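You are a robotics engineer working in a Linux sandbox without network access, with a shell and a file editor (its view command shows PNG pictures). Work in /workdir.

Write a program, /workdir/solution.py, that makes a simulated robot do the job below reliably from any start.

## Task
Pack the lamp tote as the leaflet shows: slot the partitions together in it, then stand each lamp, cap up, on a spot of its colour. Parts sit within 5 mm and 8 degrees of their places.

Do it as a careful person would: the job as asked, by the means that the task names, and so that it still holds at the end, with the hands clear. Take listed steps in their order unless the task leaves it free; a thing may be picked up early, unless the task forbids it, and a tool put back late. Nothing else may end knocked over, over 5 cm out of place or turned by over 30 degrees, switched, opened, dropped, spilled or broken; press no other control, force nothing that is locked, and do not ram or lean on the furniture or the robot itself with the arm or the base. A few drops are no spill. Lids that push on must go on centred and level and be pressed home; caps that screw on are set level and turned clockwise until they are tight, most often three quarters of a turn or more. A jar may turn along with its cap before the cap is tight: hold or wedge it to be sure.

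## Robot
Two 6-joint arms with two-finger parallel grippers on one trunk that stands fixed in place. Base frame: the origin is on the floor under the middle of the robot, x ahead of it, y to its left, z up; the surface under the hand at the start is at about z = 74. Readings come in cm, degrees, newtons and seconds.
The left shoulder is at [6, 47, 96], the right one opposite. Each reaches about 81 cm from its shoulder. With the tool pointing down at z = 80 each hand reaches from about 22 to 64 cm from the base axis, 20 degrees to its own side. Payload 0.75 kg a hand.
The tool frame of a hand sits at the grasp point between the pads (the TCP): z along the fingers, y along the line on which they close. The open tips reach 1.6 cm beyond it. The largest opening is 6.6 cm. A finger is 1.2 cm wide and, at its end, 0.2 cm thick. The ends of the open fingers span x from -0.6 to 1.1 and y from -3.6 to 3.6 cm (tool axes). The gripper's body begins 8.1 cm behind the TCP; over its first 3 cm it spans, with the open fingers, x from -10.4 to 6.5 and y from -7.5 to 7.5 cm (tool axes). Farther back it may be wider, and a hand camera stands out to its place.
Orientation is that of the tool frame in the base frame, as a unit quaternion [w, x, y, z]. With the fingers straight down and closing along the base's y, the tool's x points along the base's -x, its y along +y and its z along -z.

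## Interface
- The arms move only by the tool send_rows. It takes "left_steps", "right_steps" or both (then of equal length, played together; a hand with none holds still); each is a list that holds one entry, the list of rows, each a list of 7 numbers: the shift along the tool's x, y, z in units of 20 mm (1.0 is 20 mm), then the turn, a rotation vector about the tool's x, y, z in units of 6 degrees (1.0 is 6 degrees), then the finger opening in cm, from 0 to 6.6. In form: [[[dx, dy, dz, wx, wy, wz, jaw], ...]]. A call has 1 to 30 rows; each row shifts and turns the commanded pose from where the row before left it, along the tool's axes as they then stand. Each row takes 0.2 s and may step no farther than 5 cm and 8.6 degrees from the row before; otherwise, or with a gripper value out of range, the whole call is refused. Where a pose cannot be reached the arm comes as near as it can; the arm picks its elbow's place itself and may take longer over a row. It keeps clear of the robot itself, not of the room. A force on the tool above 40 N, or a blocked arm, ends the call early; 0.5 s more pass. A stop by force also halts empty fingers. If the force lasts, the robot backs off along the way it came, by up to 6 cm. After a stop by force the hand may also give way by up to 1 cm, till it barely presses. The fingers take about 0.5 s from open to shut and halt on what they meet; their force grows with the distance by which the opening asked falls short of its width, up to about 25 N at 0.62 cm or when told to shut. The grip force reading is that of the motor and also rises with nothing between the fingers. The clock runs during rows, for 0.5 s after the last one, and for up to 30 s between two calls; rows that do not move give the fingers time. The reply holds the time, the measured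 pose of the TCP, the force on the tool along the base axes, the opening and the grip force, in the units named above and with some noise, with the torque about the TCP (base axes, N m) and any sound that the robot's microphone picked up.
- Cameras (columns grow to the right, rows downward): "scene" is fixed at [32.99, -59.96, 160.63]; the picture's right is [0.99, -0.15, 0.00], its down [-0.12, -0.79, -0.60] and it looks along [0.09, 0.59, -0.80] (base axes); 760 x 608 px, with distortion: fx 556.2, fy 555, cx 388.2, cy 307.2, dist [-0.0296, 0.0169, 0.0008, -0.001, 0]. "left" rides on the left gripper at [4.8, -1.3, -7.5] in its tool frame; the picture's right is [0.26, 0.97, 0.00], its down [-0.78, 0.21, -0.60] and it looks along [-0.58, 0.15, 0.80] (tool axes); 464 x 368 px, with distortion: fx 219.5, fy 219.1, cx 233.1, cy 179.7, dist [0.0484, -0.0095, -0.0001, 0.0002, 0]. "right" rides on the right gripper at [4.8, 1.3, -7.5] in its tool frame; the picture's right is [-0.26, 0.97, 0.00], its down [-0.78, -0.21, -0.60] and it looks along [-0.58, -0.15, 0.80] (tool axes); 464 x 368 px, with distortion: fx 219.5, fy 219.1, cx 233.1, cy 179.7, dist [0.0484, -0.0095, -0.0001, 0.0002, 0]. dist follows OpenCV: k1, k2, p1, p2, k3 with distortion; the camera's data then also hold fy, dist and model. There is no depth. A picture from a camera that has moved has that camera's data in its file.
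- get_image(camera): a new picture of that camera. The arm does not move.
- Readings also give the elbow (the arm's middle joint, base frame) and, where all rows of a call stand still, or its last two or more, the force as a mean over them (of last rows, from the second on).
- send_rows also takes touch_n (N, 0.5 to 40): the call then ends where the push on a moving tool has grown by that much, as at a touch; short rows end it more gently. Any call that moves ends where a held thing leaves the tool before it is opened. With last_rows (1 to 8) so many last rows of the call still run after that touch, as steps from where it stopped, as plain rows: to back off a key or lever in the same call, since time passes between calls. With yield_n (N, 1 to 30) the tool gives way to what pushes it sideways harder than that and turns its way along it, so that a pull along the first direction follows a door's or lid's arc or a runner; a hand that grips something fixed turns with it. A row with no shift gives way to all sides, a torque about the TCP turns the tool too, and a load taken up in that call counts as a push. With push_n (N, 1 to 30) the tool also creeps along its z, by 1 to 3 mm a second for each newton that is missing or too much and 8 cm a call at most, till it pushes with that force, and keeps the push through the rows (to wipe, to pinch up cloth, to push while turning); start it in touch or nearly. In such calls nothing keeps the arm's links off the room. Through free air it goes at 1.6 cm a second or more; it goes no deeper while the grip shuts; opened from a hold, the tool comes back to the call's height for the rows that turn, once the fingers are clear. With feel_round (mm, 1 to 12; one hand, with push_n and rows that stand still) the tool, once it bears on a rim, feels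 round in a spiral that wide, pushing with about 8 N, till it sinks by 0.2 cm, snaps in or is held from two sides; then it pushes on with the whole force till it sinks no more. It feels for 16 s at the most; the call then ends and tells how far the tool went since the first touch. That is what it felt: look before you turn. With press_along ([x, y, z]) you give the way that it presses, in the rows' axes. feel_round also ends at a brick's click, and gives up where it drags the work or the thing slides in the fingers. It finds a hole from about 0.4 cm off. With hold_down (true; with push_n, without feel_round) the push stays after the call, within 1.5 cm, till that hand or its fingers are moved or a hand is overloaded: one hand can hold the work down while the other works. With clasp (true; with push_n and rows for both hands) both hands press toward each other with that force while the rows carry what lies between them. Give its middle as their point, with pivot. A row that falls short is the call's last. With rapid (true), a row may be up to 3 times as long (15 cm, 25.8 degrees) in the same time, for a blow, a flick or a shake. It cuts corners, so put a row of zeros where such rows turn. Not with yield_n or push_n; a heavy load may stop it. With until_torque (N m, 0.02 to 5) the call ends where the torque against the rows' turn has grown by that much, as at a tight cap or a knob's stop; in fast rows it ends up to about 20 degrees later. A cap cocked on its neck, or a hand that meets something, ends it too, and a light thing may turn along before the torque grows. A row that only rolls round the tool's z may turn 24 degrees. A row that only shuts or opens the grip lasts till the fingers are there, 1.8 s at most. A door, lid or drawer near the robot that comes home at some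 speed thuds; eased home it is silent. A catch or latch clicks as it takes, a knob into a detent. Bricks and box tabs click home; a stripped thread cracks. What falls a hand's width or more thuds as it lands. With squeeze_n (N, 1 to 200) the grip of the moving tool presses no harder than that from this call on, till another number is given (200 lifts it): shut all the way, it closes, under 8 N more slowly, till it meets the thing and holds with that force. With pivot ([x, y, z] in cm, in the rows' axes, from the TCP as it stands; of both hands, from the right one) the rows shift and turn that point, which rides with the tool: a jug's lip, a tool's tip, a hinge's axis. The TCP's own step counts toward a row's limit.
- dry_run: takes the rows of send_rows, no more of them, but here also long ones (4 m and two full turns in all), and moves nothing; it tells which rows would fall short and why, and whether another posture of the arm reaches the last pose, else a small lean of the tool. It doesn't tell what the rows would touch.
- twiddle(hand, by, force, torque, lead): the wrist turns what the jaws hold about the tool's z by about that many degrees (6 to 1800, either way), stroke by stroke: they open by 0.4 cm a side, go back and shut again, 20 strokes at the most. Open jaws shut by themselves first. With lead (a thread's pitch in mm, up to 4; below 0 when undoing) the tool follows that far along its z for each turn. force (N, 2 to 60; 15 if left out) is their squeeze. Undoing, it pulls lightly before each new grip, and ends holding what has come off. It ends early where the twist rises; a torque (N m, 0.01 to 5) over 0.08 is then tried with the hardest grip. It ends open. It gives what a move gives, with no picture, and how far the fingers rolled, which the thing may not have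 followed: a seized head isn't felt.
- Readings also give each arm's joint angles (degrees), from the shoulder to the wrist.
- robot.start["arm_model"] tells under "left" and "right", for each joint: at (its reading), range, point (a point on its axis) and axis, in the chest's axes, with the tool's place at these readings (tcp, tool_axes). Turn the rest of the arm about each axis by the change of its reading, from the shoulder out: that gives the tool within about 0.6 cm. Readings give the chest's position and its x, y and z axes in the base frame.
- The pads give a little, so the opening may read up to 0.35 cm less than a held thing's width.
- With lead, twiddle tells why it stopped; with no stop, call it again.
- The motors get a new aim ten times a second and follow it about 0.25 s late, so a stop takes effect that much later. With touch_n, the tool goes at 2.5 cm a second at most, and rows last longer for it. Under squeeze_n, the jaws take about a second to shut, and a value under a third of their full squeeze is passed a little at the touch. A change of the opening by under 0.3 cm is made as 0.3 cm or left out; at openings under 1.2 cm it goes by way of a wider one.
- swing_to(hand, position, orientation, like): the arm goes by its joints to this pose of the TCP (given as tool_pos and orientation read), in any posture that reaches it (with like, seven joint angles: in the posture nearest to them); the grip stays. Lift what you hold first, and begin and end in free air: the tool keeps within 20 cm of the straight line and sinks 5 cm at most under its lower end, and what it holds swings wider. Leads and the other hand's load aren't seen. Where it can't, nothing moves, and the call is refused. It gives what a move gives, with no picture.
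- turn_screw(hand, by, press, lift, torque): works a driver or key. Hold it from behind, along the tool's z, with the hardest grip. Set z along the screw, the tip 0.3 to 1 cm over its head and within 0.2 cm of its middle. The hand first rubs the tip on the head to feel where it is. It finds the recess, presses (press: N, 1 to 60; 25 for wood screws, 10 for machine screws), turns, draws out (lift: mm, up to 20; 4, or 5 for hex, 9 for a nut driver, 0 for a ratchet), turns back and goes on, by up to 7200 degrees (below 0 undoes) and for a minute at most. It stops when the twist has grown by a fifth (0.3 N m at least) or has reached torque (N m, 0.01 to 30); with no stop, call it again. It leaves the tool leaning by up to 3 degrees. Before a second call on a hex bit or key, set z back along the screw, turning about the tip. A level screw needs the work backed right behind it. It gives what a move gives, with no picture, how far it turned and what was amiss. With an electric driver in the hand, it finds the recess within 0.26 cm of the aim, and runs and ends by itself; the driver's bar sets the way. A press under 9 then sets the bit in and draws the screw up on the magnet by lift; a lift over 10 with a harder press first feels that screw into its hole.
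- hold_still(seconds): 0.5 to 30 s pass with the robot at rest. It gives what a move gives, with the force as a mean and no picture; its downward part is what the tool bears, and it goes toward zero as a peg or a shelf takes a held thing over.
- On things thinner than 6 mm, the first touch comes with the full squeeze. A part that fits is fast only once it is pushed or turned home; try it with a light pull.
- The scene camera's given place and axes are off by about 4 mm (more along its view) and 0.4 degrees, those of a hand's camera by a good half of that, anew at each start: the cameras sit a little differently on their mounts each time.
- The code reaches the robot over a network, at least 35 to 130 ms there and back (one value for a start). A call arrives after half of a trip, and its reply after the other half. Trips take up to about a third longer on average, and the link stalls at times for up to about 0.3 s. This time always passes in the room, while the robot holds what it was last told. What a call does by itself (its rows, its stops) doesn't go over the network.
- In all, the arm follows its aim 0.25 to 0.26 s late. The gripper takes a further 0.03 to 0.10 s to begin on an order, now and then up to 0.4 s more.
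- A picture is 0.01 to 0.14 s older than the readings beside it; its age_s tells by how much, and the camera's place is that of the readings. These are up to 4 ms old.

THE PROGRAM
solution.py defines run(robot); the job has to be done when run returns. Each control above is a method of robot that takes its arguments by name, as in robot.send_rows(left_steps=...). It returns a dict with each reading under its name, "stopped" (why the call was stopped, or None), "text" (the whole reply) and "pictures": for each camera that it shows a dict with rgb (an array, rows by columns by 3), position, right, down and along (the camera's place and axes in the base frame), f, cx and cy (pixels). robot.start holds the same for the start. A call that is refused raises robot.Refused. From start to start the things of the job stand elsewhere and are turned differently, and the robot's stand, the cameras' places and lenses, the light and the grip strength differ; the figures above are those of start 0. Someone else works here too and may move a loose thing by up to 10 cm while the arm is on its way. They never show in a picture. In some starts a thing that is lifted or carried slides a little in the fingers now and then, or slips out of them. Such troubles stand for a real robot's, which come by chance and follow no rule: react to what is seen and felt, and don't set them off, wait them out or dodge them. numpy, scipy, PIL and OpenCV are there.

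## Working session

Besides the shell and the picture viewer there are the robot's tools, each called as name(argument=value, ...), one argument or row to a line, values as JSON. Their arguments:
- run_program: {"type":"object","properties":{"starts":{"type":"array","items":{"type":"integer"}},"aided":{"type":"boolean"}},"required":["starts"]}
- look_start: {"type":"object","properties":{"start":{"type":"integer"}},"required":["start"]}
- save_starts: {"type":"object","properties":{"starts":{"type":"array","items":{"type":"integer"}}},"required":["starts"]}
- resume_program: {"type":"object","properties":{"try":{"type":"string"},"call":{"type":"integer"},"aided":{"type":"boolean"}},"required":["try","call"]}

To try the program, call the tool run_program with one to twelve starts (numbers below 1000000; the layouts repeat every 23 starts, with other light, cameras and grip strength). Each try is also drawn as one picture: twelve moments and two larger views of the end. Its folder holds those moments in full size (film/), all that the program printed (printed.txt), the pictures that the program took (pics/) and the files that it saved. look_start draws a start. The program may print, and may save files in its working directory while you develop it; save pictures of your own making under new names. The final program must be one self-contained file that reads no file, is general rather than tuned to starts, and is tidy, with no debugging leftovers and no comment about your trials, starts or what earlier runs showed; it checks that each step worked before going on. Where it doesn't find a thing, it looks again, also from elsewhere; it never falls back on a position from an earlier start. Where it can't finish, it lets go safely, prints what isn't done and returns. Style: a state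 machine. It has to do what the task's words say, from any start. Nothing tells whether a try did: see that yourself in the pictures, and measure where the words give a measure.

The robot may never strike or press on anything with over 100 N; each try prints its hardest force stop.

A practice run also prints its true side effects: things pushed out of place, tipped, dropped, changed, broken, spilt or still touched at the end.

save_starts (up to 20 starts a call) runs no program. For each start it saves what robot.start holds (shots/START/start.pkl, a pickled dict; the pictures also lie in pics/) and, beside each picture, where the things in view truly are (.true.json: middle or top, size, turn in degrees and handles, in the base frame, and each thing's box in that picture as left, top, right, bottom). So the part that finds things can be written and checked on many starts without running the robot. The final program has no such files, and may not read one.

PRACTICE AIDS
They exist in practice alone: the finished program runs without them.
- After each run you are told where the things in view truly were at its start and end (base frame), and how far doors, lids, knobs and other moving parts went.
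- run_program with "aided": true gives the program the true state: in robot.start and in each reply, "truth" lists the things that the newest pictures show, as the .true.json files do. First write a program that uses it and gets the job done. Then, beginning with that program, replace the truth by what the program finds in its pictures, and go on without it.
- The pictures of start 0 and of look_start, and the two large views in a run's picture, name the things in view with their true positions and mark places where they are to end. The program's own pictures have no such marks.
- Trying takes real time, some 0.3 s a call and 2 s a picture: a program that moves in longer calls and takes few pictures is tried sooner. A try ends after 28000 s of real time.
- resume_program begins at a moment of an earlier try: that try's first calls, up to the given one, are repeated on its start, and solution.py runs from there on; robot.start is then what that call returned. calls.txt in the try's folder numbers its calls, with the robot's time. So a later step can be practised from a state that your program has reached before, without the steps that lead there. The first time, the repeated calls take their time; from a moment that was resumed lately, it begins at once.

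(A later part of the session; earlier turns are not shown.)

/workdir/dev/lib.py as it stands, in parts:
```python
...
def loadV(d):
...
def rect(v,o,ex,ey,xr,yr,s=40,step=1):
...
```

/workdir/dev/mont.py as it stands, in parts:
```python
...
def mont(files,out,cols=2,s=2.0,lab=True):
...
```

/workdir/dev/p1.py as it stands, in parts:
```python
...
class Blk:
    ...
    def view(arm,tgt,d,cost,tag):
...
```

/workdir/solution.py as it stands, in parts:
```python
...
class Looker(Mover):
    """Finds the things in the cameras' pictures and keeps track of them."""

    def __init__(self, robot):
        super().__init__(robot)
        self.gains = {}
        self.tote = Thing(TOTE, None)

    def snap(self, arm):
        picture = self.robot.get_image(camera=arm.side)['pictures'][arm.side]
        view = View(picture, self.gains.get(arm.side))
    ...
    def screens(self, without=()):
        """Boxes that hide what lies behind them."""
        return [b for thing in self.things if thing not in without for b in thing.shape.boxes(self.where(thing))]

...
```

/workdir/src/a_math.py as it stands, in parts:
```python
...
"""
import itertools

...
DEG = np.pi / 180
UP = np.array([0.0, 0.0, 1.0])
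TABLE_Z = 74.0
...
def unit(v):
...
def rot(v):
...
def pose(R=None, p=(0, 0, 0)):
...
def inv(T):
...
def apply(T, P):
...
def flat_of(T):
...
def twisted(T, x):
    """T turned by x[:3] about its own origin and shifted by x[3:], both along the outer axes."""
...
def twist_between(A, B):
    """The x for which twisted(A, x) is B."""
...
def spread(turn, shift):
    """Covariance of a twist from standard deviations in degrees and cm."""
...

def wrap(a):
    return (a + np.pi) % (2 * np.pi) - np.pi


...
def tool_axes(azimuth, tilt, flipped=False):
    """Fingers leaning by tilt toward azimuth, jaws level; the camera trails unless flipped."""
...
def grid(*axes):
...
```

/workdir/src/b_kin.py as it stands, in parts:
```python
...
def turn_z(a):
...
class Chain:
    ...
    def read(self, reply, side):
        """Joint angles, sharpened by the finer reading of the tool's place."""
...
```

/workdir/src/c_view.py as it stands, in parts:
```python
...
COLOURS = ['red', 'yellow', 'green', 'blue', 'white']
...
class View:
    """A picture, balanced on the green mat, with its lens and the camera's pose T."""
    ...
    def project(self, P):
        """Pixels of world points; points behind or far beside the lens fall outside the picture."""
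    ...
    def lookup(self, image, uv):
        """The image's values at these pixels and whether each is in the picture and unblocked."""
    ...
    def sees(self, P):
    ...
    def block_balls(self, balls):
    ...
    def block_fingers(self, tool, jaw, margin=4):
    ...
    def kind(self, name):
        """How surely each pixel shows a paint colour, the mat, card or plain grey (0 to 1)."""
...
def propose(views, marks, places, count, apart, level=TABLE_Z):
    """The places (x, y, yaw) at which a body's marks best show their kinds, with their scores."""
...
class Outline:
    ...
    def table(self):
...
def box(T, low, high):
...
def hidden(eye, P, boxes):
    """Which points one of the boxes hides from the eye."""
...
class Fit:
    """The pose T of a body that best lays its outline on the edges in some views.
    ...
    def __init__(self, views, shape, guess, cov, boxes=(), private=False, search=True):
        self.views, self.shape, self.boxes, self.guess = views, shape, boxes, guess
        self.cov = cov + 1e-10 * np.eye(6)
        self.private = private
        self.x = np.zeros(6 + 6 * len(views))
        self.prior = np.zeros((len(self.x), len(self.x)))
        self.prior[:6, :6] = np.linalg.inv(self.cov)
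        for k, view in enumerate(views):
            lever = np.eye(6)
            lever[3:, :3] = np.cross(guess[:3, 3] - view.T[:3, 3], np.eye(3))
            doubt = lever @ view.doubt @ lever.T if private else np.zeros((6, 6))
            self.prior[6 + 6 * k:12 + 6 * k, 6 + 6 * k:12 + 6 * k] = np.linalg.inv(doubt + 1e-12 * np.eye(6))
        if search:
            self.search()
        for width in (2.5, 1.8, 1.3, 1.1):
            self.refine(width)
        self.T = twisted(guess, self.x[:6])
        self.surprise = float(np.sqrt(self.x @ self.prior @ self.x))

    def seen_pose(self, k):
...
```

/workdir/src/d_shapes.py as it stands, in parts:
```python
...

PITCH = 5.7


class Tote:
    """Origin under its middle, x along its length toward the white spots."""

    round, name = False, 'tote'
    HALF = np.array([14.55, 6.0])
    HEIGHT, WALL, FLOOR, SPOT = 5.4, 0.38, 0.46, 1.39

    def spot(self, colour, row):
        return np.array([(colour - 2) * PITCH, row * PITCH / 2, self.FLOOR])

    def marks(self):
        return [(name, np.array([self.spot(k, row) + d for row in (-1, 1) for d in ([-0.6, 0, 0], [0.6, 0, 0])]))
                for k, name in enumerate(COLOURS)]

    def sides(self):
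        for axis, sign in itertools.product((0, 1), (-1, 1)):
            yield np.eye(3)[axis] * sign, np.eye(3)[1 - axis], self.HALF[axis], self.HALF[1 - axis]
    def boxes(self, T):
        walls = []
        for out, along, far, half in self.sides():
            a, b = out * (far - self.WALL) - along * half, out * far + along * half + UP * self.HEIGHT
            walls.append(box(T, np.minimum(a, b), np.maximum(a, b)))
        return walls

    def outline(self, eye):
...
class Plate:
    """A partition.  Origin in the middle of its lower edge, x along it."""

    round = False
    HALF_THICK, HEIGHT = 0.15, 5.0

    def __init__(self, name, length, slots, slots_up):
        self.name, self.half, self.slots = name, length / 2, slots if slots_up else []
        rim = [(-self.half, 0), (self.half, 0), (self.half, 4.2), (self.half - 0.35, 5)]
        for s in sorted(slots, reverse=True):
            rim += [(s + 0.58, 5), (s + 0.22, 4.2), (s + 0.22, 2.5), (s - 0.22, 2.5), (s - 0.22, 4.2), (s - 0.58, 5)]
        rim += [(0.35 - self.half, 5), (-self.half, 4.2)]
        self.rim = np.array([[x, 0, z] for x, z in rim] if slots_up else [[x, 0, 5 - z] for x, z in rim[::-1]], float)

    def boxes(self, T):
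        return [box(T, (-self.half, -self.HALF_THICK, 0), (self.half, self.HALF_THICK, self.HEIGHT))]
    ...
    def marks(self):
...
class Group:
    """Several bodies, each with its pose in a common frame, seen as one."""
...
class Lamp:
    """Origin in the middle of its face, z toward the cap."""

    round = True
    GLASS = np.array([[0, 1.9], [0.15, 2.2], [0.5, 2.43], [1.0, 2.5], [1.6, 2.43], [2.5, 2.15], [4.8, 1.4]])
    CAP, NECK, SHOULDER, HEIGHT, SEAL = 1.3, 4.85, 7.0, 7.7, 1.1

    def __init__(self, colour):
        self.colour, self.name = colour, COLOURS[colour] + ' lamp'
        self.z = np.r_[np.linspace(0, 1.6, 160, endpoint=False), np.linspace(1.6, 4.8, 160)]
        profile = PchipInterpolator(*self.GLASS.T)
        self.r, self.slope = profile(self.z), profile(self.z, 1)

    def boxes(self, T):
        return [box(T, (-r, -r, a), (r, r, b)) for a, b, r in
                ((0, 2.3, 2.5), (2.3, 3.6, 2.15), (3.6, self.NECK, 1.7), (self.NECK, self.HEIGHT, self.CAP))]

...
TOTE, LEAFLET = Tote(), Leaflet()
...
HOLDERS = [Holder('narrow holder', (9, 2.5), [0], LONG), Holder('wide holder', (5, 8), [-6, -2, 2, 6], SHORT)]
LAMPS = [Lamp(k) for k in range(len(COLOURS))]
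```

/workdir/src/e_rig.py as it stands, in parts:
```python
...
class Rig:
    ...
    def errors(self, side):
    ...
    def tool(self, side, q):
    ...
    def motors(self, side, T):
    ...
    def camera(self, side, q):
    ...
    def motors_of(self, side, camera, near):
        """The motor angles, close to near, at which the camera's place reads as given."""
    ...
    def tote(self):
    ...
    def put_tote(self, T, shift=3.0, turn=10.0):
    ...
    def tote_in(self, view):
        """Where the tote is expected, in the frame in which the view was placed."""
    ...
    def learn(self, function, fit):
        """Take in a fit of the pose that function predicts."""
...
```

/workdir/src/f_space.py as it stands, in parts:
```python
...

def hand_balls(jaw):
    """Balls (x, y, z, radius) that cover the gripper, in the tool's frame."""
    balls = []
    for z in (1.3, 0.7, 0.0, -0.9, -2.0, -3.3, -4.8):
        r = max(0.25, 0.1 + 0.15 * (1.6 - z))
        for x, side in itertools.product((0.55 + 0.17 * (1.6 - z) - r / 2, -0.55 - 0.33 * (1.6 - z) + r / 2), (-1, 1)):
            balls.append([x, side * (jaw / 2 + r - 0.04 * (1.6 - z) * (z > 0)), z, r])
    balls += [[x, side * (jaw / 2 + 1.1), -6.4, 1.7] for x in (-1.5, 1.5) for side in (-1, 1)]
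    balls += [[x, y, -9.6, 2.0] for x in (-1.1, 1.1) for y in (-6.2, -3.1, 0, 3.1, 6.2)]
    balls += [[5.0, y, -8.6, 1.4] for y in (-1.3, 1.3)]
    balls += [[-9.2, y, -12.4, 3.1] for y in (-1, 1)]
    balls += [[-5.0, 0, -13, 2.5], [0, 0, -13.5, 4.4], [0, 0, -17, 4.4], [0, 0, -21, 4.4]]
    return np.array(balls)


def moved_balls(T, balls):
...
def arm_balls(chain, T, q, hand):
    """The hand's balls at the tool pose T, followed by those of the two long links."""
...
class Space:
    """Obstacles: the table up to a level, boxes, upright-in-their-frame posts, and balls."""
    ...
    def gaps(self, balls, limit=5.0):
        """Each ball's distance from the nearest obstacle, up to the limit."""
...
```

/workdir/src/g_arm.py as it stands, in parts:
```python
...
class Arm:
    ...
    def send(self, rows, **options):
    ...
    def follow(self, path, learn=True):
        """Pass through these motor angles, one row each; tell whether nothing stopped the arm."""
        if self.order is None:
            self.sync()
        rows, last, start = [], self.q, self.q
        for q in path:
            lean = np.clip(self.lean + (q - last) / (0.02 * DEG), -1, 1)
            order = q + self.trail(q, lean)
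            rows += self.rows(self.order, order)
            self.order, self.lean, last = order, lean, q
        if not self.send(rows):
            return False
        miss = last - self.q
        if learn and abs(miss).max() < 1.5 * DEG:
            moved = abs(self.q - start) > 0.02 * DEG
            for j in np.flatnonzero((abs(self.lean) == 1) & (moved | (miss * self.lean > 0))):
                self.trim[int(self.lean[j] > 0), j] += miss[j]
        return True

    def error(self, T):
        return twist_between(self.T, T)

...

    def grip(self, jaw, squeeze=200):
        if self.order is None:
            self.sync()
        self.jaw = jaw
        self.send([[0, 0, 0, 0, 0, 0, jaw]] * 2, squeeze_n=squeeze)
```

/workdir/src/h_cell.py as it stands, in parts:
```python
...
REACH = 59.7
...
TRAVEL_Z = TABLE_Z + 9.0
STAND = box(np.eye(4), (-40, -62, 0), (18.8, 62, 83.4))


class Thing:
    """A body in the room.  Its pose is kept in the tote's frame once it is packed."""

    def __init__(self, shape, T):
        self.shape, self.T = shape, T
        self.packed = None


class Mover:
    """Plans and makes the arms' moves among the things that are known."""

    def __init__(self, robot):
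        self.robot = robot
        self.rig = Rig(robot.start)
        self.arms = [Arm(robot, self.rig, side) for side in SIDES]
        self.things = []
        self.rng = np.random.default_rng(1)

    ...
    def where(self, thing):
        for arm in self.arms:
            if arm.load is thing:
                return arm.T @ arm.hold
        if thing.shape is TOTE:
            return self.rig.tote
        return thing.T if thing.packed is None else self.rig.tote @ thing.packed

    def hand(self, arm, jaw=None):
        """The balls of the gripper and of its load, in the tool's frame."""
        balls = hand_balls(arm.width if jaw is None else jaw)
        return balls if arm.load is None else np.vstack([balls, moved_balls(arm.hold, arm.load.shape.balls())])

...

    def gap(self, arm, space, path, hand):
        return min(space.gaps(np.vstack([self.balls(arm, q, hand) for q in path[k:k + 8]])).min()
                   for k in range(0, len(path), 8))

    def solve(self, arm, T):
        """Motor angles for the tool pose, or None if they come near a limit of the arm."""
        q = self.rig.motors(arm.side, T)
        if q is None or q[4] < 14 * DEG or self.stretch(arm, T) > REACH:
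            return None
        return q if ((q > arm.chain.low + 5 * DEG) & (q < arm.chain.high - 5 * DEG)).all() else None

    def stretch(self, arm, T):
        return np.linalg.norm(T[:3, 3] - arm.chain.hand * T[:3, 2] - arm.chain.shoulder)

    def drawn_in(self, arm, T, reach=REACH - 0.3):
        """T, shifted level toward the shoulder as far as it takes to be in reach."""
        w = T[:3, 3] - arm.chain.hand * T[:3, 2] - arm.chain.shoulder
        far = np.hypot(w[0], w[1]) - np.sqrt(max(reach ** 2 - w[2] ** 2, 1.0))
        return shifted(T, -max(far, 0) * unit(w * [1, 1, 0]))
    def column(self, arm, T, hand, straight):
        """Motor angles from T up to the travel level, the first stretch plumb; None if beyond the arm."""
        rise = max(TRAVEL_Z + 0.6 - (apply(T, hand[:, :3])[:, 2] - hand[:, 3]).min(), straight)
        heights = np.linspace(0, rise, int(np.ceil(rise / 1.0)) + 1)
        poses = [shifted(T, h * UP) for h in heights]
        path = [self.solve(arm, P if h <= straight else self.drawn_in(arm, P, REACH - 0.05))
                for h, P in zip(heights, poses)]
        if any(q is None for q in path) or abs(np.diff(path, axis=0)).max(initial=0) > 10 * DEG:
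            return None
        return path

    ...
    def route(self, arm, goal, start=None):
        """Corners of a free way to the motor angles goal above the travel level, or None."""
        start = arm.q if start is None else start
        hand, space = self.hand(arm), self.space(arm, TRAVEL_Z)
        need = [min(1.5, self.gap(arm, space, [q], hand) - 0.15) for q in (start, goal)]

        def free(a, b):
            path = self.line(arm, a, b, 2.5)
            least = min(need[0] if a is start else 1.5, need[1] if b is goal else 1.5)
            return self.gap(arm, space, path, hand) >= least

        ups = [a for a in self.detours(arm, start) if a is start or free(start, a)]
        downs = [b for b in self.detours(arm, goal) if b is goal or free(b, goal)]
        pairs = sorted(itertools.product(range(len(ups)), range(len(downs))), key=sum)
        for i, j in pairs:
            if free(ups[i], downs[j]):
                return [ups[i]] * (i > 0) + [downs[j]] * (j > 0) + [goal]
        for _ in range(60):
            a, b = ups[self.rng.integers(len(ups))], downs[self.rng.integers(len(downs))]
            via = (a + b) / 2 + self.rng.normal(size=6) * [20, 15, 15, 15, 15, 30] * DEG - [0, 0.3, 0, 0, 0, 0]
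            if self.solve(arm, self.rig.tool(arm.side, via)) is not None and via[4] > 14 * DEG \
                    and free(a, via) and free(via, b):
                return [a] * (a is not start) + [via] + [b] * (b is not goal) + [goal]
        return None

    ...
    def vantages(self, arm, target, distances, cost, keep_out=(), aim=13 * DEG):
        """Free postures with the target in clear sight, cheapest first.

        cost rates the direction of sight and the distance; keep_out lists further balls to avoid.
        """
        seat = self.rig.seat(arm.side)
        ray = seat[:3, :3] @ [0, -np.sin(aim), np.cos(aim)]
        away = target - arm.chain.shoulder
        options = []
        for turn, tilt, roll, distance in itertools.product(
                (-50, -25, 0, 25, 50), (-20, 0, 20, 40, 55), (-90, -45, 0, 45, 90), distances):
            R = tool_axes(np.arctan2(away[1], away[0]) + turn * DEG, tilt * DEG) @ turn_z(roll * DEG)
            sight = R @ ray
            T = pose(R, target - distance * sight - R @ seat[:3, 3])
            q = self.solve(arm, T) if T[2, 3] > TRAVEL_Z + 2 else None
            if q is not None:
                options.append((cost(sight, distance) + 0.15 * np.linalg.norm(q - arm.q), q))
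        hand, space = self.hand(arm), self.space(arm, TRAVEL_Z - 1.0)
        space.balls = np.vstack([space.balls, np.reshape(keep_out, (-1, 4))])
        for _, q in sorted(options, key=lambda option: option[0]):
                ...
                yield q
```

View /workdir/tmp/a.png

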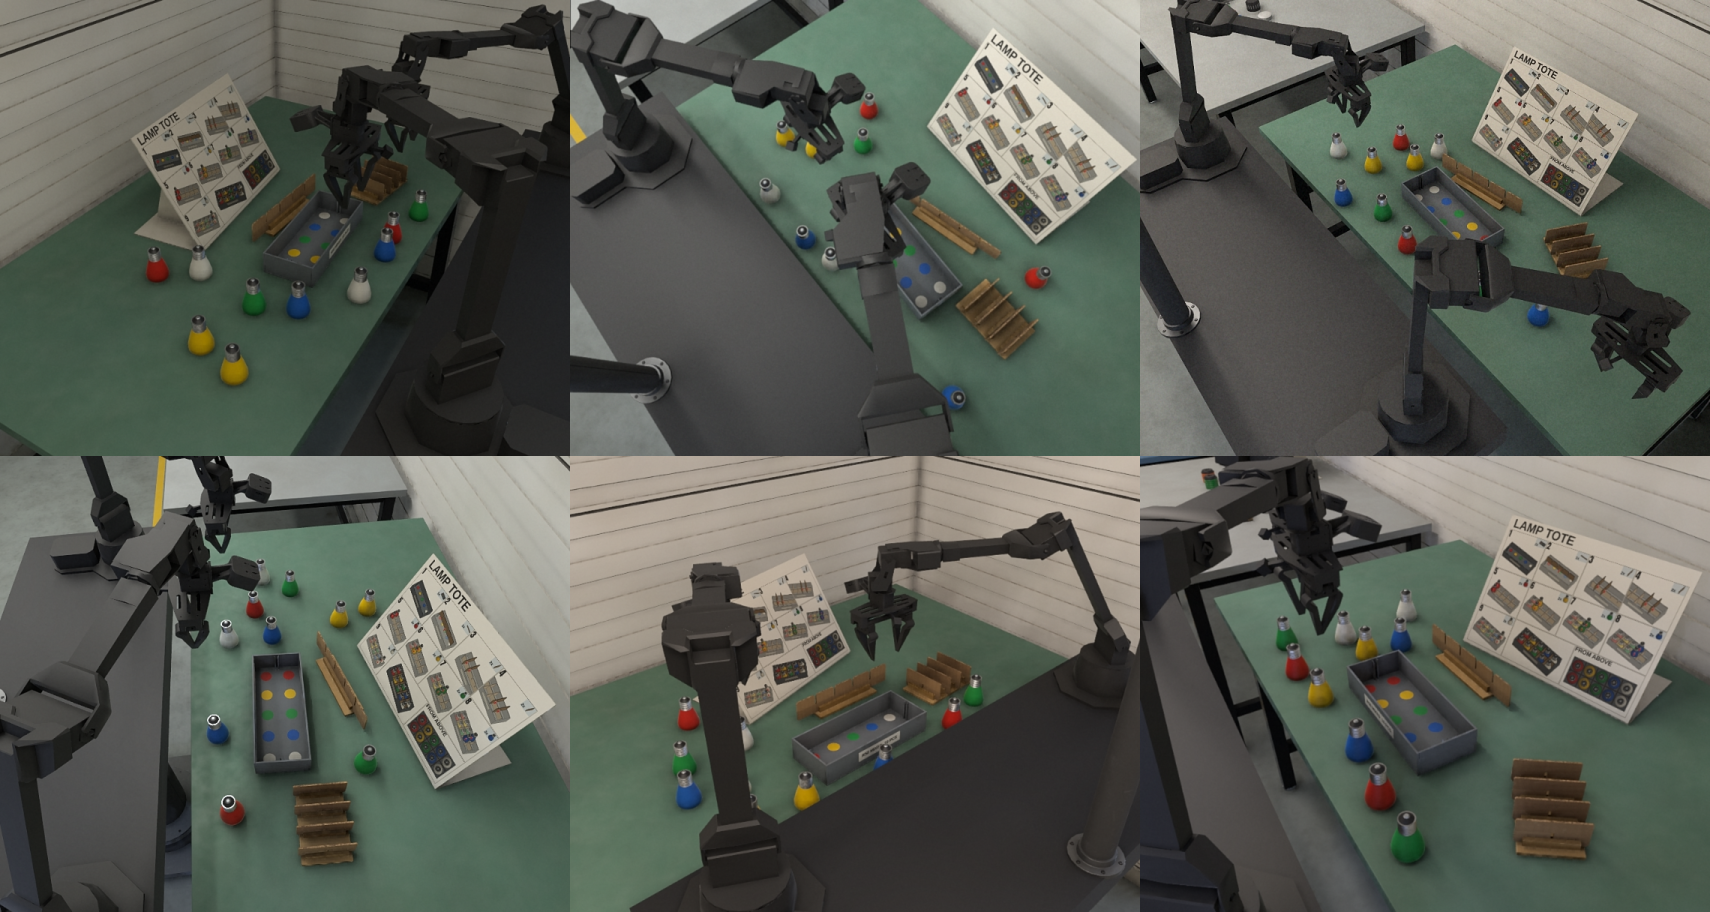

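```bash
cd /workdir; python - <<'E'
s=open('src/d_shapes.py').read()
s=s.replace('''    def marks(self):
        return [(name, np.array([self.spot(k, row) + d for row in (-1, 1) for d in ([-0.6, 0, 0], [0.6, 0, 0])]))
                for k, name in enumerate(COLOURS)]
''','''    def marks(self):
        rim = np.array([out * (far - 0.2) + along * half * t + UP * self.HEIGHT
                        for out, along, far, half in self.sides() for t in (-0.8, 0, 0.8)])
        return [('plain', rim)] + [(name, np.array([self.spot(k, row) + [d, 0, 0] for row, d in grid((-1, 1), (-0.6, 0.6))]))
                                   for k, name in enumerate(COLOURS)]
''')
open('src/d_shapes.py','w').write(s)
E
cat > tmp/det0.py <<'E'
import sys; sys.path.insert(0,'/workdir/dev')
from lib import *
D=pickle.load(open('runs/006_start0/log.pkl','rb')); V=loadV(D['V'])
Ts=pickle.load(open('tmp/poses6.pkl','rb'))
shapes=[TOTE]+[Group([(h,np.eye(4))]+[(h.plate,s) for s in h.seats]) for h in HOLDERS]+[LEAFLET]+[l for l in LAMPS for _ in (0,1)]
for v in V: v.blocked[:]=0; v.block_fingers(v.tool,v.jaw,5); v.doubt=spread(.2,.08)
P=grid(np.arange(18,80,.8),np.arange(-60,60,.8),[0])
for k,v in enumerate(V):
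    t=time.time(); o=[]
    near=P[(np.linalg.norm(P[:,:2]-v.T[:2,3],axis=1)<50)&v.sees(np.c_[P[:,:2],np.full(len(P),77.)])]
    for c,l in enumerate(LAMPS):
        for T,sc in propose([v],l.marks(),near,4,3.5):
            if sc<.45: break
            f=Fit([v],l,T,spread(.02,np.array([.9,.9,.01])),[],True)
            e=min(np.linalg.norm(f.T[:3,3]-Ts[4+2*c+j][:3,3]) for j in (0,1))
            if e<2.5 or f.share>.4: o.append('%s%s s%.2f h%d/%d=%.2f e%.2f d%.0f'%('' if e<1.5 else '!!',l.name[0],sc,f.hits,f.seen,f.share,e,np.linalg.norm(v.T[:3,3]-f.T[:3,3])))
    print(k,'%.1f'%(time.time()-t),' | '.join(o))
E
python tmp/det0.py
```

```text
0 0.1 r s0.77 h69/79=0.87 e0.28 d48 | r s0.65 h74/79=0.94 e0.71 d48
1 0.1 g s0.77 h46/78=0.59 e0.54 d36 | g s0.66 h50/78=0.64 e0.81 d37
2 0.2 r s0.70 h43/43=1.00 e0.24 d44 | r s0.70 h44/44=1.00 e0.81 d45 | y s0.77 h66/79=0.84 e0.33 d55 | y s0.77 h69/77=0.90 e0.17 d51 | y s0.77 h71/79=0.90 e1.14 d52 | !!b s0.77 h33/78=0.42 e3.48 d52 | b s0.77 h57/78=0.73 e1.32 d50 | b s0.55 h35/76=0.46 e0.55 d48
3 0.1 y s0.77 h78/79=0.99 e0.23 d53 | g s0.77 h39/77=0.51 e0.44 d44 | g s0.66 h45/79=0.57 e1.36 d45
4 0.2 r s0.70 h33/35=0.94 e0.22 d50 | r s0.66 h34/35=0.97 e0.91 d50 | y s0.77 h72/78=0.92 e0.20 d53 | y s0.73 h74/76=0.97 e0.86 d53 | y s0.61 h49/80=0.61 e0.07 d48 | y s0.55 h38/78=0.49 e1.28 d49 | g s0.77 h41/78=0.53 e0.37 d44 | g s0.66 h51/80=0.64 e1.08 d44 | b s0.77 h50/68=0.74 e0.23 d41 | b s0.55 h46/68=0.68 e0.17 d41 | !!b s0.50 h29/68=0.43 e1.54 d43
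5 0.1 r s0.56 h31/31=1.00 e0.08 d43 | y s0.74 h63/63=1.00 e0.09 d50 | y s0.70 h66/66=1.00 e0.58 d50 | g s0.77 h40/78=0.51 e0.54 d43 | g s0.55 h35/78=0.45 e1.42 d44
6 0.1 b s0.49 h18/21=0.86 e0.12 d35
7 0.1 g s0.77 h62/79=0.78 e0.36 d43
8 0.1 r s0.70 h47/48=0.98 e0.39 d55 | g s0.77 h71/79=0.90 e0.69 d42 | g s0.66 h67/79=0.85 e0.14 d42
9 0.2 r s0.77 h74/80=0.93 e0.46 d49 | r s0.75 h76/78=0.97 e1.29 d50 | y s0.62 h55/78=0.71 e0.59 d50 | g s0.77 h66/78=0.85 e0.52 d41 | g s0.66 h67/78=0.86 e0.91 d41
10 0.1 r s0.77 h73/76=0.96 e0.09 d42 | r s0.66 h73/76=0.96 e0.67 d43
11 0.1 r s0.77 h70/76=0.92 e0.35 d54 | r s0.55 h63/78=0.81 e0.57 d53 | g s0.77 h48/79=0.61 e0.40 d41
12 0.1 r s0.70 h57/57=1.00 e0.15 d41 | r s0.70 h57/57=1.00 e0.54 d41
13 0.1 !!g s0.66 h33/77=0.43 e4.57 d50 | b s0.70 h34/38=0.89 e0.65 d45 | b s0.70 h32/37=0.86 e0.24 d44 | !!w s0.77 h16/62=0.26 e1.59 d27
14 0.1 r s0.77 h78/82=0.95 e0.05 d28 | y s0.74 h48/73=0.66 e0.09 d23
15 0.1 r s0.77 h77/82=0.94 e0.10 d22
16 0.2 r s0.77 h75/78=0.96 e0.02 d35 | r s0.77 h76/78=0.97 e0.37 d35 | y s0.77 h73/78=0.94 e0.10 d27 | y s0.66 h75/80=0.94 e0.07 d28 | g s0.70 h43/45=0.96 e0.05 d23
17 0.1 r s0.70 h41/47=0.87 e0.13 d27 | y s0.66 h56/81=0.69 e0.13 d22
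18 0.1 r s0.77 h49/64=0.77 e1.07 d42 | r s0.66 h51/66=0.77 e0.20 d41 | y s0.77 h72/77=0.94 e0.06 d34 | y s0.77 h72/79=0.91 e0.43 d34 | g s0.77 h67/80=0.84 e0.17 d28 | g s0.74 h70/80=0.88 e0.40 d28
19 0.1 r s0.77 h80/82=0.98 e0.03 d31 | g s0.59 h66/67=0.99 e0.01 d22
20 0.1 
21 0.1 
22 0.1 
23 0.1 
24 0.1 r s0.70 h43/55=0.78 e0.03 d25 | g s0.77 h72/82=0.88 e0.13 d29 | g s0.55 h62/82=0.76 e0.38 d29 | b s0.49 h22/33=0.67 e0.49 d27 | !!w s0.77 h23/56=0.41 e55.35 d54
25 0.1 g s0.72 h68/79=0.86 e0.13 d23 | b s0.77 h53/74=0.72 e0.08 d24
26 0.1 r s0.77 h80/82=0.98 e0.14 d29 | r s0.65 h76/82=0.93 e0.30 d29 | g s0.77 h55/77=0.71 e0.15 d36 | g s0.77 h61/77=0.79 e0.56 d37
27 0.1 r s0.63 h74/79=0.94 e0.10 d23
28 0.1 g s0.74 h42/51=0.82 e0.71 d35 | g s0.55 h41/50=0.82 e0.05 d34 | b s0.77 h75/82=0.91 e0.23 d29 | b s0.77 h75/82=0.91 e0.40 d29
29 0.1 g s0.77 h50/66=0.76 e0.02 d27 | b s0.77 h60/79=0.76 e0.02 d23 | b s0.66 h58/78=0.74 e0.04 d55 | w s0.77 h47/72=0.65 e1.18 d41
30 0.2 r s0.77 h63/78=0.81 e0.23 d41 | r s0.66 h68/80=0.85 e0.65 d41 | y s0.77 h77/78=0.99 e0.23 d44 | y s0.75 h74/76=0.97 e0.50 d44 | g s0.77 h51/72=0.71 e0.27 d35 | g s0.66 h53/72=0.74 e0.25 d35
31 0.1 
32 0.1 
33 0.1 y s0.77 h75/80=0.94 e0.29 d52 | !!y s0.51 h30/78=0.38 e2.41 d56 | g s0.77 h37/78=0.47 e0.54 d46 | !!g s0.56 h26/80=0.33 e2.16 d48 | b s0.77 h53/80=0.66 e0.74 d53 | !!b s0.55 h29/80=0.36 e2.29 d51
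34 0.1 
35 0.1 
36 0.1 
37 0.1 !!w s0.74 h19/37=0.51 e56.46 d32 | !!w s0.74 h16/37=0.43 e61.93 d37
38 0.1 
```

```bash
cd /workdir; python - <<'E'
import sys; sys.path.insert(0,'/workdir/dev')
from lib import *
D=pickle.load(open('runs/006_start0/log.pkl','rb')); V=loadV(D['V'])
Ts=pickle.load(open('tmp/poses6.pkl','rb')); T=Ts[0]
ims=[]
for sg in (-1,1):
    p=apply(T,[13.5*sg,0,5.4])
    c=[(np.linalg.norm(v.T[:3,3]-p)*(1+3*(1-unit(v.T[:3,3]-p)[2])),k) for k,v in enumerate(V) if v.sees(p[None])[0]]
    for _,k in sorted(c)[:3]:
        print(sg,k,apply(inv(T),V[k].T[:3,3]))
        ims.append(rect(V[k],p*1-T[:3,0]*13.5*sg,T[:3,0]*sg,T[:3,1]*sg,(10,16),(-3,3),70))
mont(ims,'tmp/a.png',3,1)
E
```

```text
-1 19 [-26.05   -0.894  21.137]
-1 9 [  2.318 -16.058  21.169]
-1 4 [  9.375 -10.638  22.57 ]
1 2 [14.997  6.997 20.537]
1 5 [12.692  6.477 22.666]
1 10 [ 3.356 -6.867 19.417]
```

View /workdir/tmp/a.png

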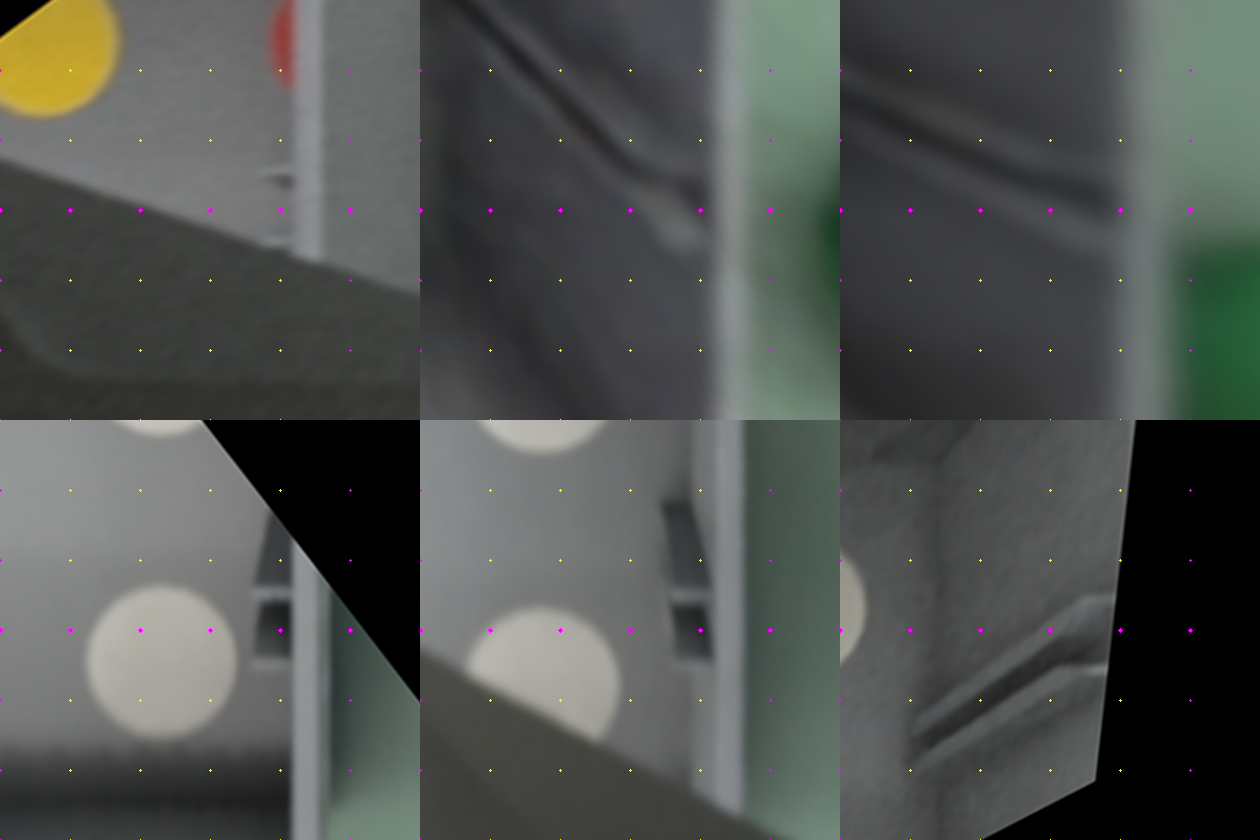

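```bash
cd /workdir; python - <<'E'
s=open('src/d_shapes.py').read()
s=s.replace('''PITCH = 5.7

''','''PITCH = 5.7
# A hand takes things at this distance from its tool point, toward the fingertips.
PAD = 0.8


def grip_at(point, tilt, flipped):
    """The tool's pose with the pads at a point and the fingers leaning toward x."""
    R = tool_axes(0, tilt * DEG, flipped)
    return pose(R, np.array(point) - PAD * R[:, 2])

''')
s=s.replace('''        return walls
''','''        return walls + [box(T, (x - 0.3, -0.55, 0), (x + 0.3, 0.55, self.HEIGHT)) for x in (-13.9, 13.9)]
''')
s=s.replace('''    round = False
    HALF_THICK, HEIGHT = 0.15, 5.0
''','''    round = False
    HALF_THICK, HEIGHT = 0.15, 5.0
    JAW, SQUEEZE = 2.2, 200
    TURNS = [np.eye(4), pose(turn_z(np.pi))]
''')
s=s.replace('''    def marks(self):
        return [('card', grid(np.linspace(0.7''','''    def grips(self):
        """Ways to take it by its faces, from the upper edge, with what each costs."""
        along = [x for x in np.arange(-12.6, 12.7, 0.6 if self.half < 10 else 1.2)
                 if abs(x) < self.half - 0.6 and all(abs(x - s) > 1.1 for s in self.slots)]
        return [(grip_at((x, 0, self.HEIGHT - depth), tilt, flipped),
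                 (tilt / 35) ** 2 + (x / 12) ** 2 + 1.5 - depth + 0.3 * flipped)
                for x, depth, tilt, flipped in itertools.product(along, (1.5, 1.0), range(0, 61, 10), (0, 1))]

    def marks(self):
        return [('card', grid(np.linspace(0.7''')
s=s.replace('''    CAP, NECK, SHOULDER, HEIGHT, SEAL = 1.3, 4.85, 7.0, 7.7, 1.1
''','''    CAP, NECK, SHOULDER, HEIGHT, SEAL = 1.3, 4.85, 7.0, 7.7, 1.1
    JAW, SQUEEZE = 4.2, 14
    TURNS = [pose(turn_z(a * DEG)) for a in range(0, 360, 15)]
''')
s=s.replace('''    def marks(self):
        return [(COLOURS[self.colour], np.array([[1.7, 0, 1], [-1.7, 0, 1], [0, 1.7, 1], [0, -1.7, 1], [0, 0, 2.5]])),
                ('plain', np.array([[0, 0, 6.0], [0, 0, 7.2]]))]
''','''    def grips(self):
        """Ways to take it by the cap, with what each costs."""
        return [(grip_at((0, 0, 6.0), tilt, flipped), (tilt / 35) ** 2 + (tilt > 40) + 0.5 * flipped)
                for tilt, flipped in itertools.product(range(0, 61, 10), (0, 1))]

    def marks(self):
        return [(COLOURS[self.colour], np.array([[1.7, 0, 1], [-1.7, 0, 1], [0, 1.7, 1], [0, -1.7, 1], [0, 0, 2.5]])),
                ('plain', np.array([[0, 0, 6.0], [0, 0, 7.2]])), ('mat', grid((-2.8, 2.8), (-2.8, 2.8), [0]))]
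''')
open('src/d_shapes.py','w').write(s)

s=open('src/a_math.py').read()
s=s.replace('''def wrap(a):''','''def seen_from(frame, cov, origin):
    """A twist's covariance, given about a frame's origin and axes, about origin and the outer axes."""
    A = np.kron(np.eye(2), frame[:3, :3])
    A[3:, :3] = np.cross(origin - frame[:3, 3], np.eye(3)) @ frame[:3, :3]
    return A @ cov @ A.T


def distance(A, B):
    return np.linalg.norm(A[:3, 3] - B[:3, 3])


def wrap(a):''')
open('src/a_math.py','w').write(s)

s=open('src/c_view.py').read()
s=s.replace('''            lever = np.eye(6)
            lever[3:, :3] = np.cross(guess[:3, 3] - view.T[:3, 3], np.eye(3))
            doubt = lever @ view.doubt @ lever.T if private else np.zeros((6, 6))
''','''            doubt = seen_from(view.T, view.doubt, guess[:3, 3]) * private
''')
s=s.replace('''        self.surprise = float(np.sqrt(self.x @ self.prior @ self.x))
''','''
    def good(self, share=0.5, hits=25):
        return self.share >= share and self.hits >= hits
''')
open('src/c_view.py','w').write(s)
E
python - <<'E'
import sys; sys.path.insert(0,'/workdir/dev')
from lib import *
# check lever sign
F=pose(rot([.3,.2,.1]),[1,2,3]); o=np.array([5.,-3,2]); x=np.array([1e-3,2e-3,-1e-3,0,0,0])
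A=np.kron(np.eye(2),F[:3,:3]); A[3:,:3]=np.cross(o-F[:3,3],np.eye(3))@F[:3,:3]
print(A@x*1e3, np.cross(F[:3,:3]@x[:3],o-F[:3,3])*1e3)
E
```

```text
[  0.629   2.312  -0.51   -4.864  -1.413 -12.392] [ -4.864  -1.413 -12.392]
```

```bash
cd /workdir; python - <<'E'
s=open('src/g_arm.py').read()
s=s.replace('''        if not self.send(rows):
            return False
''','''        if not self.send(rows + [[0, 0, 0, 0, 0, 0, self.jaw]]):
            return False
''')
s=s.replace("self.trim[int(self.lean[j] > 0), j] += miss[j]","self.trim[int(self.lean[j] > 0), j] += 0.6 * miss[j]")
a=s.index('    def error(self, T)'); b=s.index('    def grip(')
s=s[:a]+'''    def miss(self, T):
        """How far the fingers, or any part of the load, lie from where the tool pose T has them."""
        P = grid((-2, 2), (-2, 2), [PAD]) if self.load is None else apply(self.hold, self.load.shape.balls()[:, :3])
        return np.linalg.norm(apply(T, P) - apply(self.T, P), axis=1).max()

    def settle(self, T, within=0.12, tries=6):
        """Close in on the tool pose T in free air; joints that are near enough are left alone."""
        q = self.rig.motors(self.side, T)
        for _ in range(tries):
            if self.miss(T) < within:
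                break
            off = np.array([self.miss(self.rig.tool(self.side, self.q + step)) for step in np.diag(q - self.q)])
            if not self.follow([np.where(off > min(within / 2.5, off.max() / 2), q, self.q)]):
                break

'''+s[b:]
open('src/g_arm.py','w').write(s)

s=open('src/h_cell.py').read()
a=s.index('class Thing'); b=s.index('class Mover')
s=s[:a]+'''class Thing:
    """A body with its pose T: in the room, or in the frame of the base that it stands in."""

    def __init__(self, shape, T, base=None, cov=None):
        self.shape, self.T, self.base, self.cov = shape, T, base, cov


'''+s[b:]
s=s.replace('''        self.things = []
        self.rng''','''        self.tote = Thing(TOTE, None)
        self.things = []
        self.reach = REACH
        self.rng''')
s=s.replace('''        if thing.shape is TOTE:
            return self.rig.tote
        return thing.T if thing.packed is None else self.rig.tote @ thing.packed
''','''        if thing is self.tote:
            return self.rig.tote
        return thing.T if thing.base is None else self.where(thing.base) @ thing.T

    def resting(self):
        return [thing for thing in self.things if all(thing is not arm.load for arm in self.arms)]
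''')
a=s.index('    def hand(self'); b=s.index('    def gap(self')
s=s[:a]+'''    def hand(self, arm):
        """The balls of the gripper and of its load, in the tool's frame."""
        balls = hand_balls(max(arm.width, arm.jaw))
        return balls if arm.load is None else np.vstack([balls, moved_balls(arm.hold, arm.load.shape.balls())])

    def balls(self, arm, q, hand):
        return arm_balls(arm.chain, self.rig.tool(arm.side, q), q, hand)

    def space(self, level=TABLE_Z, without=(), arm=None):
        """The room with the things at rest and, where given, an arm as it stands."""
        boxes, posts = [STAND], []
        if not any(thing.shape is LEAFLET for thing in self.things):
            boxes.append(UNSEEN)
        for thing in self.resting():
            if thing not in without:
                (posts if thing.shape.round else boxes).extend(thing.shape.boxes(self.where(thing)))
        balls = () if arm is None else self.balls(arm, arm.q, self.hand(arm)) + [0, 0, 0, 1.0]
        return Space(level, boxes, posts, balls)

'''+s[b:]
s=s.replace('''STAND = box(np.eye(4), (-40, -62, 0), (18.8, 62, 83.4))
''','''STAND = box(np.eye(4), (-40, -62, 0), (18.8, 62, 83.4))
# The far side of the table is kept out of until the leaflet, the one tall thing, has been found.
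UNSEEN = box(np.eye(4), (62, -60, 0), (110, 60, 102))
''')
s=s.replace('self.stretch(arm, T) > REACH:','self.stretch(arm, T) > self.reach:')
s=s.replace('''    def stretch(self, arm, T):
        return np.linalg.norm(T[:3, 3] - arm.chain.hand * T[:3, 2] - arm.chain.shoulder)

    def drawn_in(self, arm, T, reach=REACH - 0.3):
        """T, shifted level toward the shoulder as far as it takes to be in reach."""
        w = T[:3, 3] - arm.chain.hand * T[:3, 2] - arm.chain.shoulder
''','''    def wrist(self, arm, T):
        """The way from the shoulder to the wrist."""
        return T[:3, 3] - arm.chain.hand * T[:3, 2] - arm.chain.shoulder - self.rig.errors(arm.side)[2, 3:]

    def stretch(self, arm, T):
        return np.linalg.norm(self.wrist(arm, T))

    def drawn_in(self, arm, T, reach):
        """T, shifted level toward the shoulder as far as it takes to be in reach."""
        w = self.wrist(arm, T)
''')
s=s.replace("self.drawn_in(arm, P, REACH - 0.05))","self.drawn_in(arm, P, self.reach - 0.05))")
s=s.replace("hand, space = self.hand(arm), self.space(arm, TRAVEL_Z)\n","hand, space = self.hand(arm), self.space(TRAVEL_Z, arm=self.other(arm))\n")
s=s.replace("hand, space = self.hand(arm), self.space(arm, TRAVEL_Z - 1.0)\n","hand, space = self.hand(arm), self.space(TRAVEL_Z - 1.0, arm=self.other(arm))\n")
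open('src/h_cell.py','w').write(s)
E
cat > src/i_eyes.py <<'E'
# ---------------------------------------------------------------- looking

TABLE = grid(np.arange(18, 82, 0.8), np.arange(-62, 62, 0.8))


def on_table(turn, shift):
    """The doubt of a thing that rests on the table."""
    return spread(np.array([0.02, 0.02, turn]), np.array([shift, shift, 0.01]))


class Looker(Mover):
    """Finds the things in the cameras' pictures and keeps track of them."""

    def __init__(self, robot):
        super().__init__(robot)
        self.gains = {}
        self.tote_jumps = 0

    def picture(self, camera):
        view = View(self.robot.get_image(camera=camera)['pictures'][camera], self.gains.get(camera))
        self.gains[camera], view.side = view.gain, camera
        return view

    def snap(self, arm):
        """A view from the arm's camera, placed by the calibration, with the robot masked out."""
        view, other = self.picture(arm.side), self.other(arm)
        arm.q = view.q = self.rig.motors_of(arm.side, view.T, arm.q)
        view.T, view.doubt = self.rig.camera(arm.side, view.q), spread(0.15, 0.06)
        view.block_fingers(arm.T, arm.width, 5)
        view.block_fingers(other.T, other.width, 3)
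        view.block_balls(self.balls(other, other.q, hand_balls(other.width))[FINGER_BALLS:])
        return view

    def overview(self):
        view = self.picture('scene')
        for arm in self.arms:
            view.block_balls(self.balls(arm, arm.q, hand_balls(arm.width)))
        return view

    def look(self, arm):
        """Take a view, bring all that it shows up to date, and return it."""
        view = self.snap(arm)
        view.shows_tote = self.track_tote(view)
        self.review(view)
        return view

    def contents(self, base):
        return [thing for thing in self.resting() if thing.base is base]

    def body(self, thing):
        """The thing together with what stands in it."""
        inside = [(t.shape, t.T) for t in self.contents(thing)]
        return Group([(thing.shape, np.eye(4))] + inside) if inside else thing.shape

    def screens(self, without=()):
        """Boxes that hide what lies behind them."""
        return [STAND] + [b for thing in self.things if thing not in without
                          for b in thing.shape.boxes(self.where(thing))]

    def vacated(self, view, thing):
        """Whether the view shows bare mat where the thing should be."""
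        P = apply(self.where(thing), np.vstack([M for kind, M in thing.shape.marks() if kind != 'mat']))
        mat, seen = view.lookup(view.kind('mat'), view.project(P))
        seen &= ~hidden(view.T[:3, 3], P, self.screens([thing] + self.contents(thing)))
        return seen.sum() >= 4 and mat[seen].mean() > 0.5

    def places(self, view, centre=None, radius=0.0, yaws=(0,), thin=1):
        """Places (x, y, yaw) on the table that lie in the view, within the radius of centre if given."""
        xy = TABLE[(np.rint((TABLE - TABLE[0]) / 0.8) % thin == 0).all(1)]
        if centre is not None:
            xy = xy[np.linalg.norm(xy - centre[:2], axis=1) < radius]
        else:
            xy = xy[view.sees(np.c_[xy, np.full(len(xy), TABLE_Z + 2)])]
        if view.side != 'scene':
            xy = xy[np.linalg.norm(xy - view.T[:2, 3], axis=1) < 48]
        return np.c_[np.repeat(xy, len(yaws), 0), np.tile(yaws, len(xy))]

    def sightings(self, view, body, places, count, screens, turn=3.0, rest=np.eye(4), marks=None):
        """Fits of the body from those places at which its marks show best."""
        marks = [(kind, apply(rest, M)) for kind, M in marks or body.marks()]
        for T, score in propose([view], marks, places, count, 2.0) if len(places) else []:
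            if score > 0.45:
                fit = Fit([view], body, T @ rest, on_table(turn, 1.0), screens, True)
                if fit.share > 0.3:
                    yield Fit([view], body, fit.T, on_table(turn / 2, 0.5), screens, True)

    def track_tote(self, view):
        """Fit the tote, seeking it if it is not in its place, and learn from it; tell if it was found."""
        def expected():
            return self.rig.tote_in(view)

        known = self.tote in self.things
        screens, cov = self.screens([self.tote]), self.rig.doubt(expected)
        fit = Fit([view], TOTE, self.rig.tote, cov + on_table(0.7, 0.2), screens)
        if known and (fit.seen < 50 or distance(view.T, fit.T) > 48):
            return False
        if not known or not fit.good(0.75, 50):
            yaws = flat_of(self.rig.tote)[2] + np.arange(-45, 46, 3) * DEG if known else np.arange(0, 360, 4) * DEG
            places = self.places(view, self.rig.tote[:3, 3], 13 if known else 26, yaws, 1 if known else 2)
            rough = on_table(2.5, 0.8) + cov * min(1.0, 0.8 / max(cov[5, 5], 1e-3))
            for T, _ in propose([view], self.body(self.tote).marks(), places, 3, 1.5):
                rival = Fit([view], TOTE, T, rough, screens)
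                if rival.hits * rival.share > 1.1 * fit.hits * fit.share:
                    fit = rival
        if not fit.good(0.62, 50):
            return False
        off = twist_between(self.rig.tote, fit.T)
        if not known:
            self.rig.put_tote(fit.T)
            self.things.append(self.tote)
        elif off @ np.linalg.solve(cov + fit.doubt, off) > 5.5 ** 2:
            self.rig.put_tote(twisted(self.rig.tote, off * [0, 0, 1, 1, 1, 0]), 1.0, 3.0)
            self.tote_jumps += 1
        self.rig.learn(expected, fit)
        view.T = self.rig.camera(view.side, view.q)
        return True

    def refit(self, view, thing):
        """Fit a thing on the table close to its known place; None if too little of it is in sight."""
        screens = self.screens([thing] + self.contents(thing))
        fit = Fit([view], self.body(thing), thing.T, thing.cov + on_table(0.6, 0.2), screens, True)
        if fit.seen < 30:
            return None
        if fit.good():
            if np.trace(fit.doubt[3:, 3:]) < 3 * np.trace(thing.cov[3:, 3:]) + 0.01 or distance(fit.T, thing.T) > 0.4:
                thing.T, thing.cov = fit.T, fit.doubt
        return fit.good()

    def review(self, view):
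        """Check the things on the table against the view, and add those that it newly shows."""
        view.confirms = []
        for thing in self.contents(None):
            if thing is not self.tote:
                found = self.refit(view, thing)
                if found is False and thing.shape in HOLDERS:
                    found = self.seek_holder(view, thing)
                if found:
                    view.confirms.append(thing)
                elif thing.shape in LAMPS and self.vacated(view, thing):
                    self.things.remove(thing)
        shapes = [thing.shape for thing in self.things]
        if LEAFLET not in shapes:
            self.seek_leaflet(view)
        for holder in HOLDERS:
            if holder not in shapes:
                self.add_holder(view, holder)
        self.seek_lamps(view)

    def seek_leaflet(self, view):
        places = self.places(view, np.array([72, 0]), 32, np.arange(-32, 33, 4) * DEG, 2)
        places = places[places[:, 0] > 56]
        for fit in self.sightings(view, LEAFLET, places, 1, self.screens()):
            if fit.good(0.6, 30) and fit.doubt[4, 4] < 0.45 ** 2:
                self.things.append(Thing(LEAFLET, fit.T, cov=fit.doubt))

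    def best_holder(self, view, body, places, screens):
        fits = [fit for fit in self.sightings(view, body, places, 5, screens) if fit.good(0.55, 60)]
        return max(fits, key=lambda fit: fit.hits * fit.share ** 2, default=None)

    def add_holder(self, view, holder):
        body = Group([(holder, np.eye(4))] + [(holder.plate, seat) for seat in holder.seats])
        places = self.places(view, yaws=np.arange(0, 180, 5) * DEG)
        card, _ = view.lookup(view.kind('card'), view.project(np.c_[places[:, :2], np.full(len(places), TABLE_Z + 1)]))
        fit = self.best_holder(view, body, places[card > 0.3], self.screens())
        if fit is not None and fit.hits > 100:
            thing = Thing(holder, fit.T, cov=fit.doubt)
            self.things += [thing] + [Thing(holder.plate, seat, thing) for seat in holder.seats]
            view.confirms.append(thing)

    def seek_holder(self, view, thing):
        places = self.places(view, thing.T[:3, 3], 13, flat_of(thing.T)[2] + np.arange(-45, 46, 5) * DEG)
        fit = self.best_holder(view, self.body(thing), places, self.screens([thing] + self.contents(thing)))
        if fit is not None:
            thing.T, thing.cov = fit.T, fit.doubt
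        return fit is not None

    def seek_lamps(self, view):
        places = self.places(view)
        places = places[self.space(0).gaps(np.c_[places[:, :2], np.tile([TABLE_Z + 1, 1.2], (len(places), 1))]) > 0]
        for lamp in LAMPS:
            for fit in self.sightings(view, lamp, places, 3, self.screens()):
                free = self.space(0).gaps(np.array([np.r_[fit.T[:3, 3] + UP, 1.2]]))[0] > 0
                if free and fit.good(0.58, 30):
                    self.things.append(Thing(lamp, fit.T, cov=fit.doubt))
                    view.confirms.append(self.things[-1])

    def fit_load(self, arm, views):
        """Find how the load sits in the fingers; tell whether it is there."""
        thing, pads = arm.load, arm.T @ pose(None, PAD * UP)
        for slack in (1.0, 2.5):
            T = self.where(thing)
            cov = spread(np.array([0.8, 3.0 * slack, 0.8]), np.array([0.25 * slack, 0.06, 0.3 * slack]))
            fit = Fit(views, thing.shape, T, seen_from(pads, cov, T[:3, 3]), self.screens([thing]))
            if fit.good(0.55, 20):
                arm.hold = inv(arm.T) @ fit.T
                return True
        return False


E
python - <<'E'
s=open('/workdir/src/f_space.py').read()
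s=s.replace('''def hand_balls(jaw):
    """Balls (x, y, z, radius) that cover the gripper, in the tool's frame."""''','''FINGER_BALLS = 28


@functools.lru_cache(64)
def hand_balls(jaw):
    """Balls (x, y, z, radius) that cover the gripper, fingers first, in the tool's frame."""''')
open('/workdir/src/f_space.py','w').write(s)
s=open('/workdir/src/a_math.py').read()
s=s.replace('import itertools','import functools\nimport itertools')
open('/workdir/src/a_math.py','w').write(s)
E
```

```text
(no output)
```

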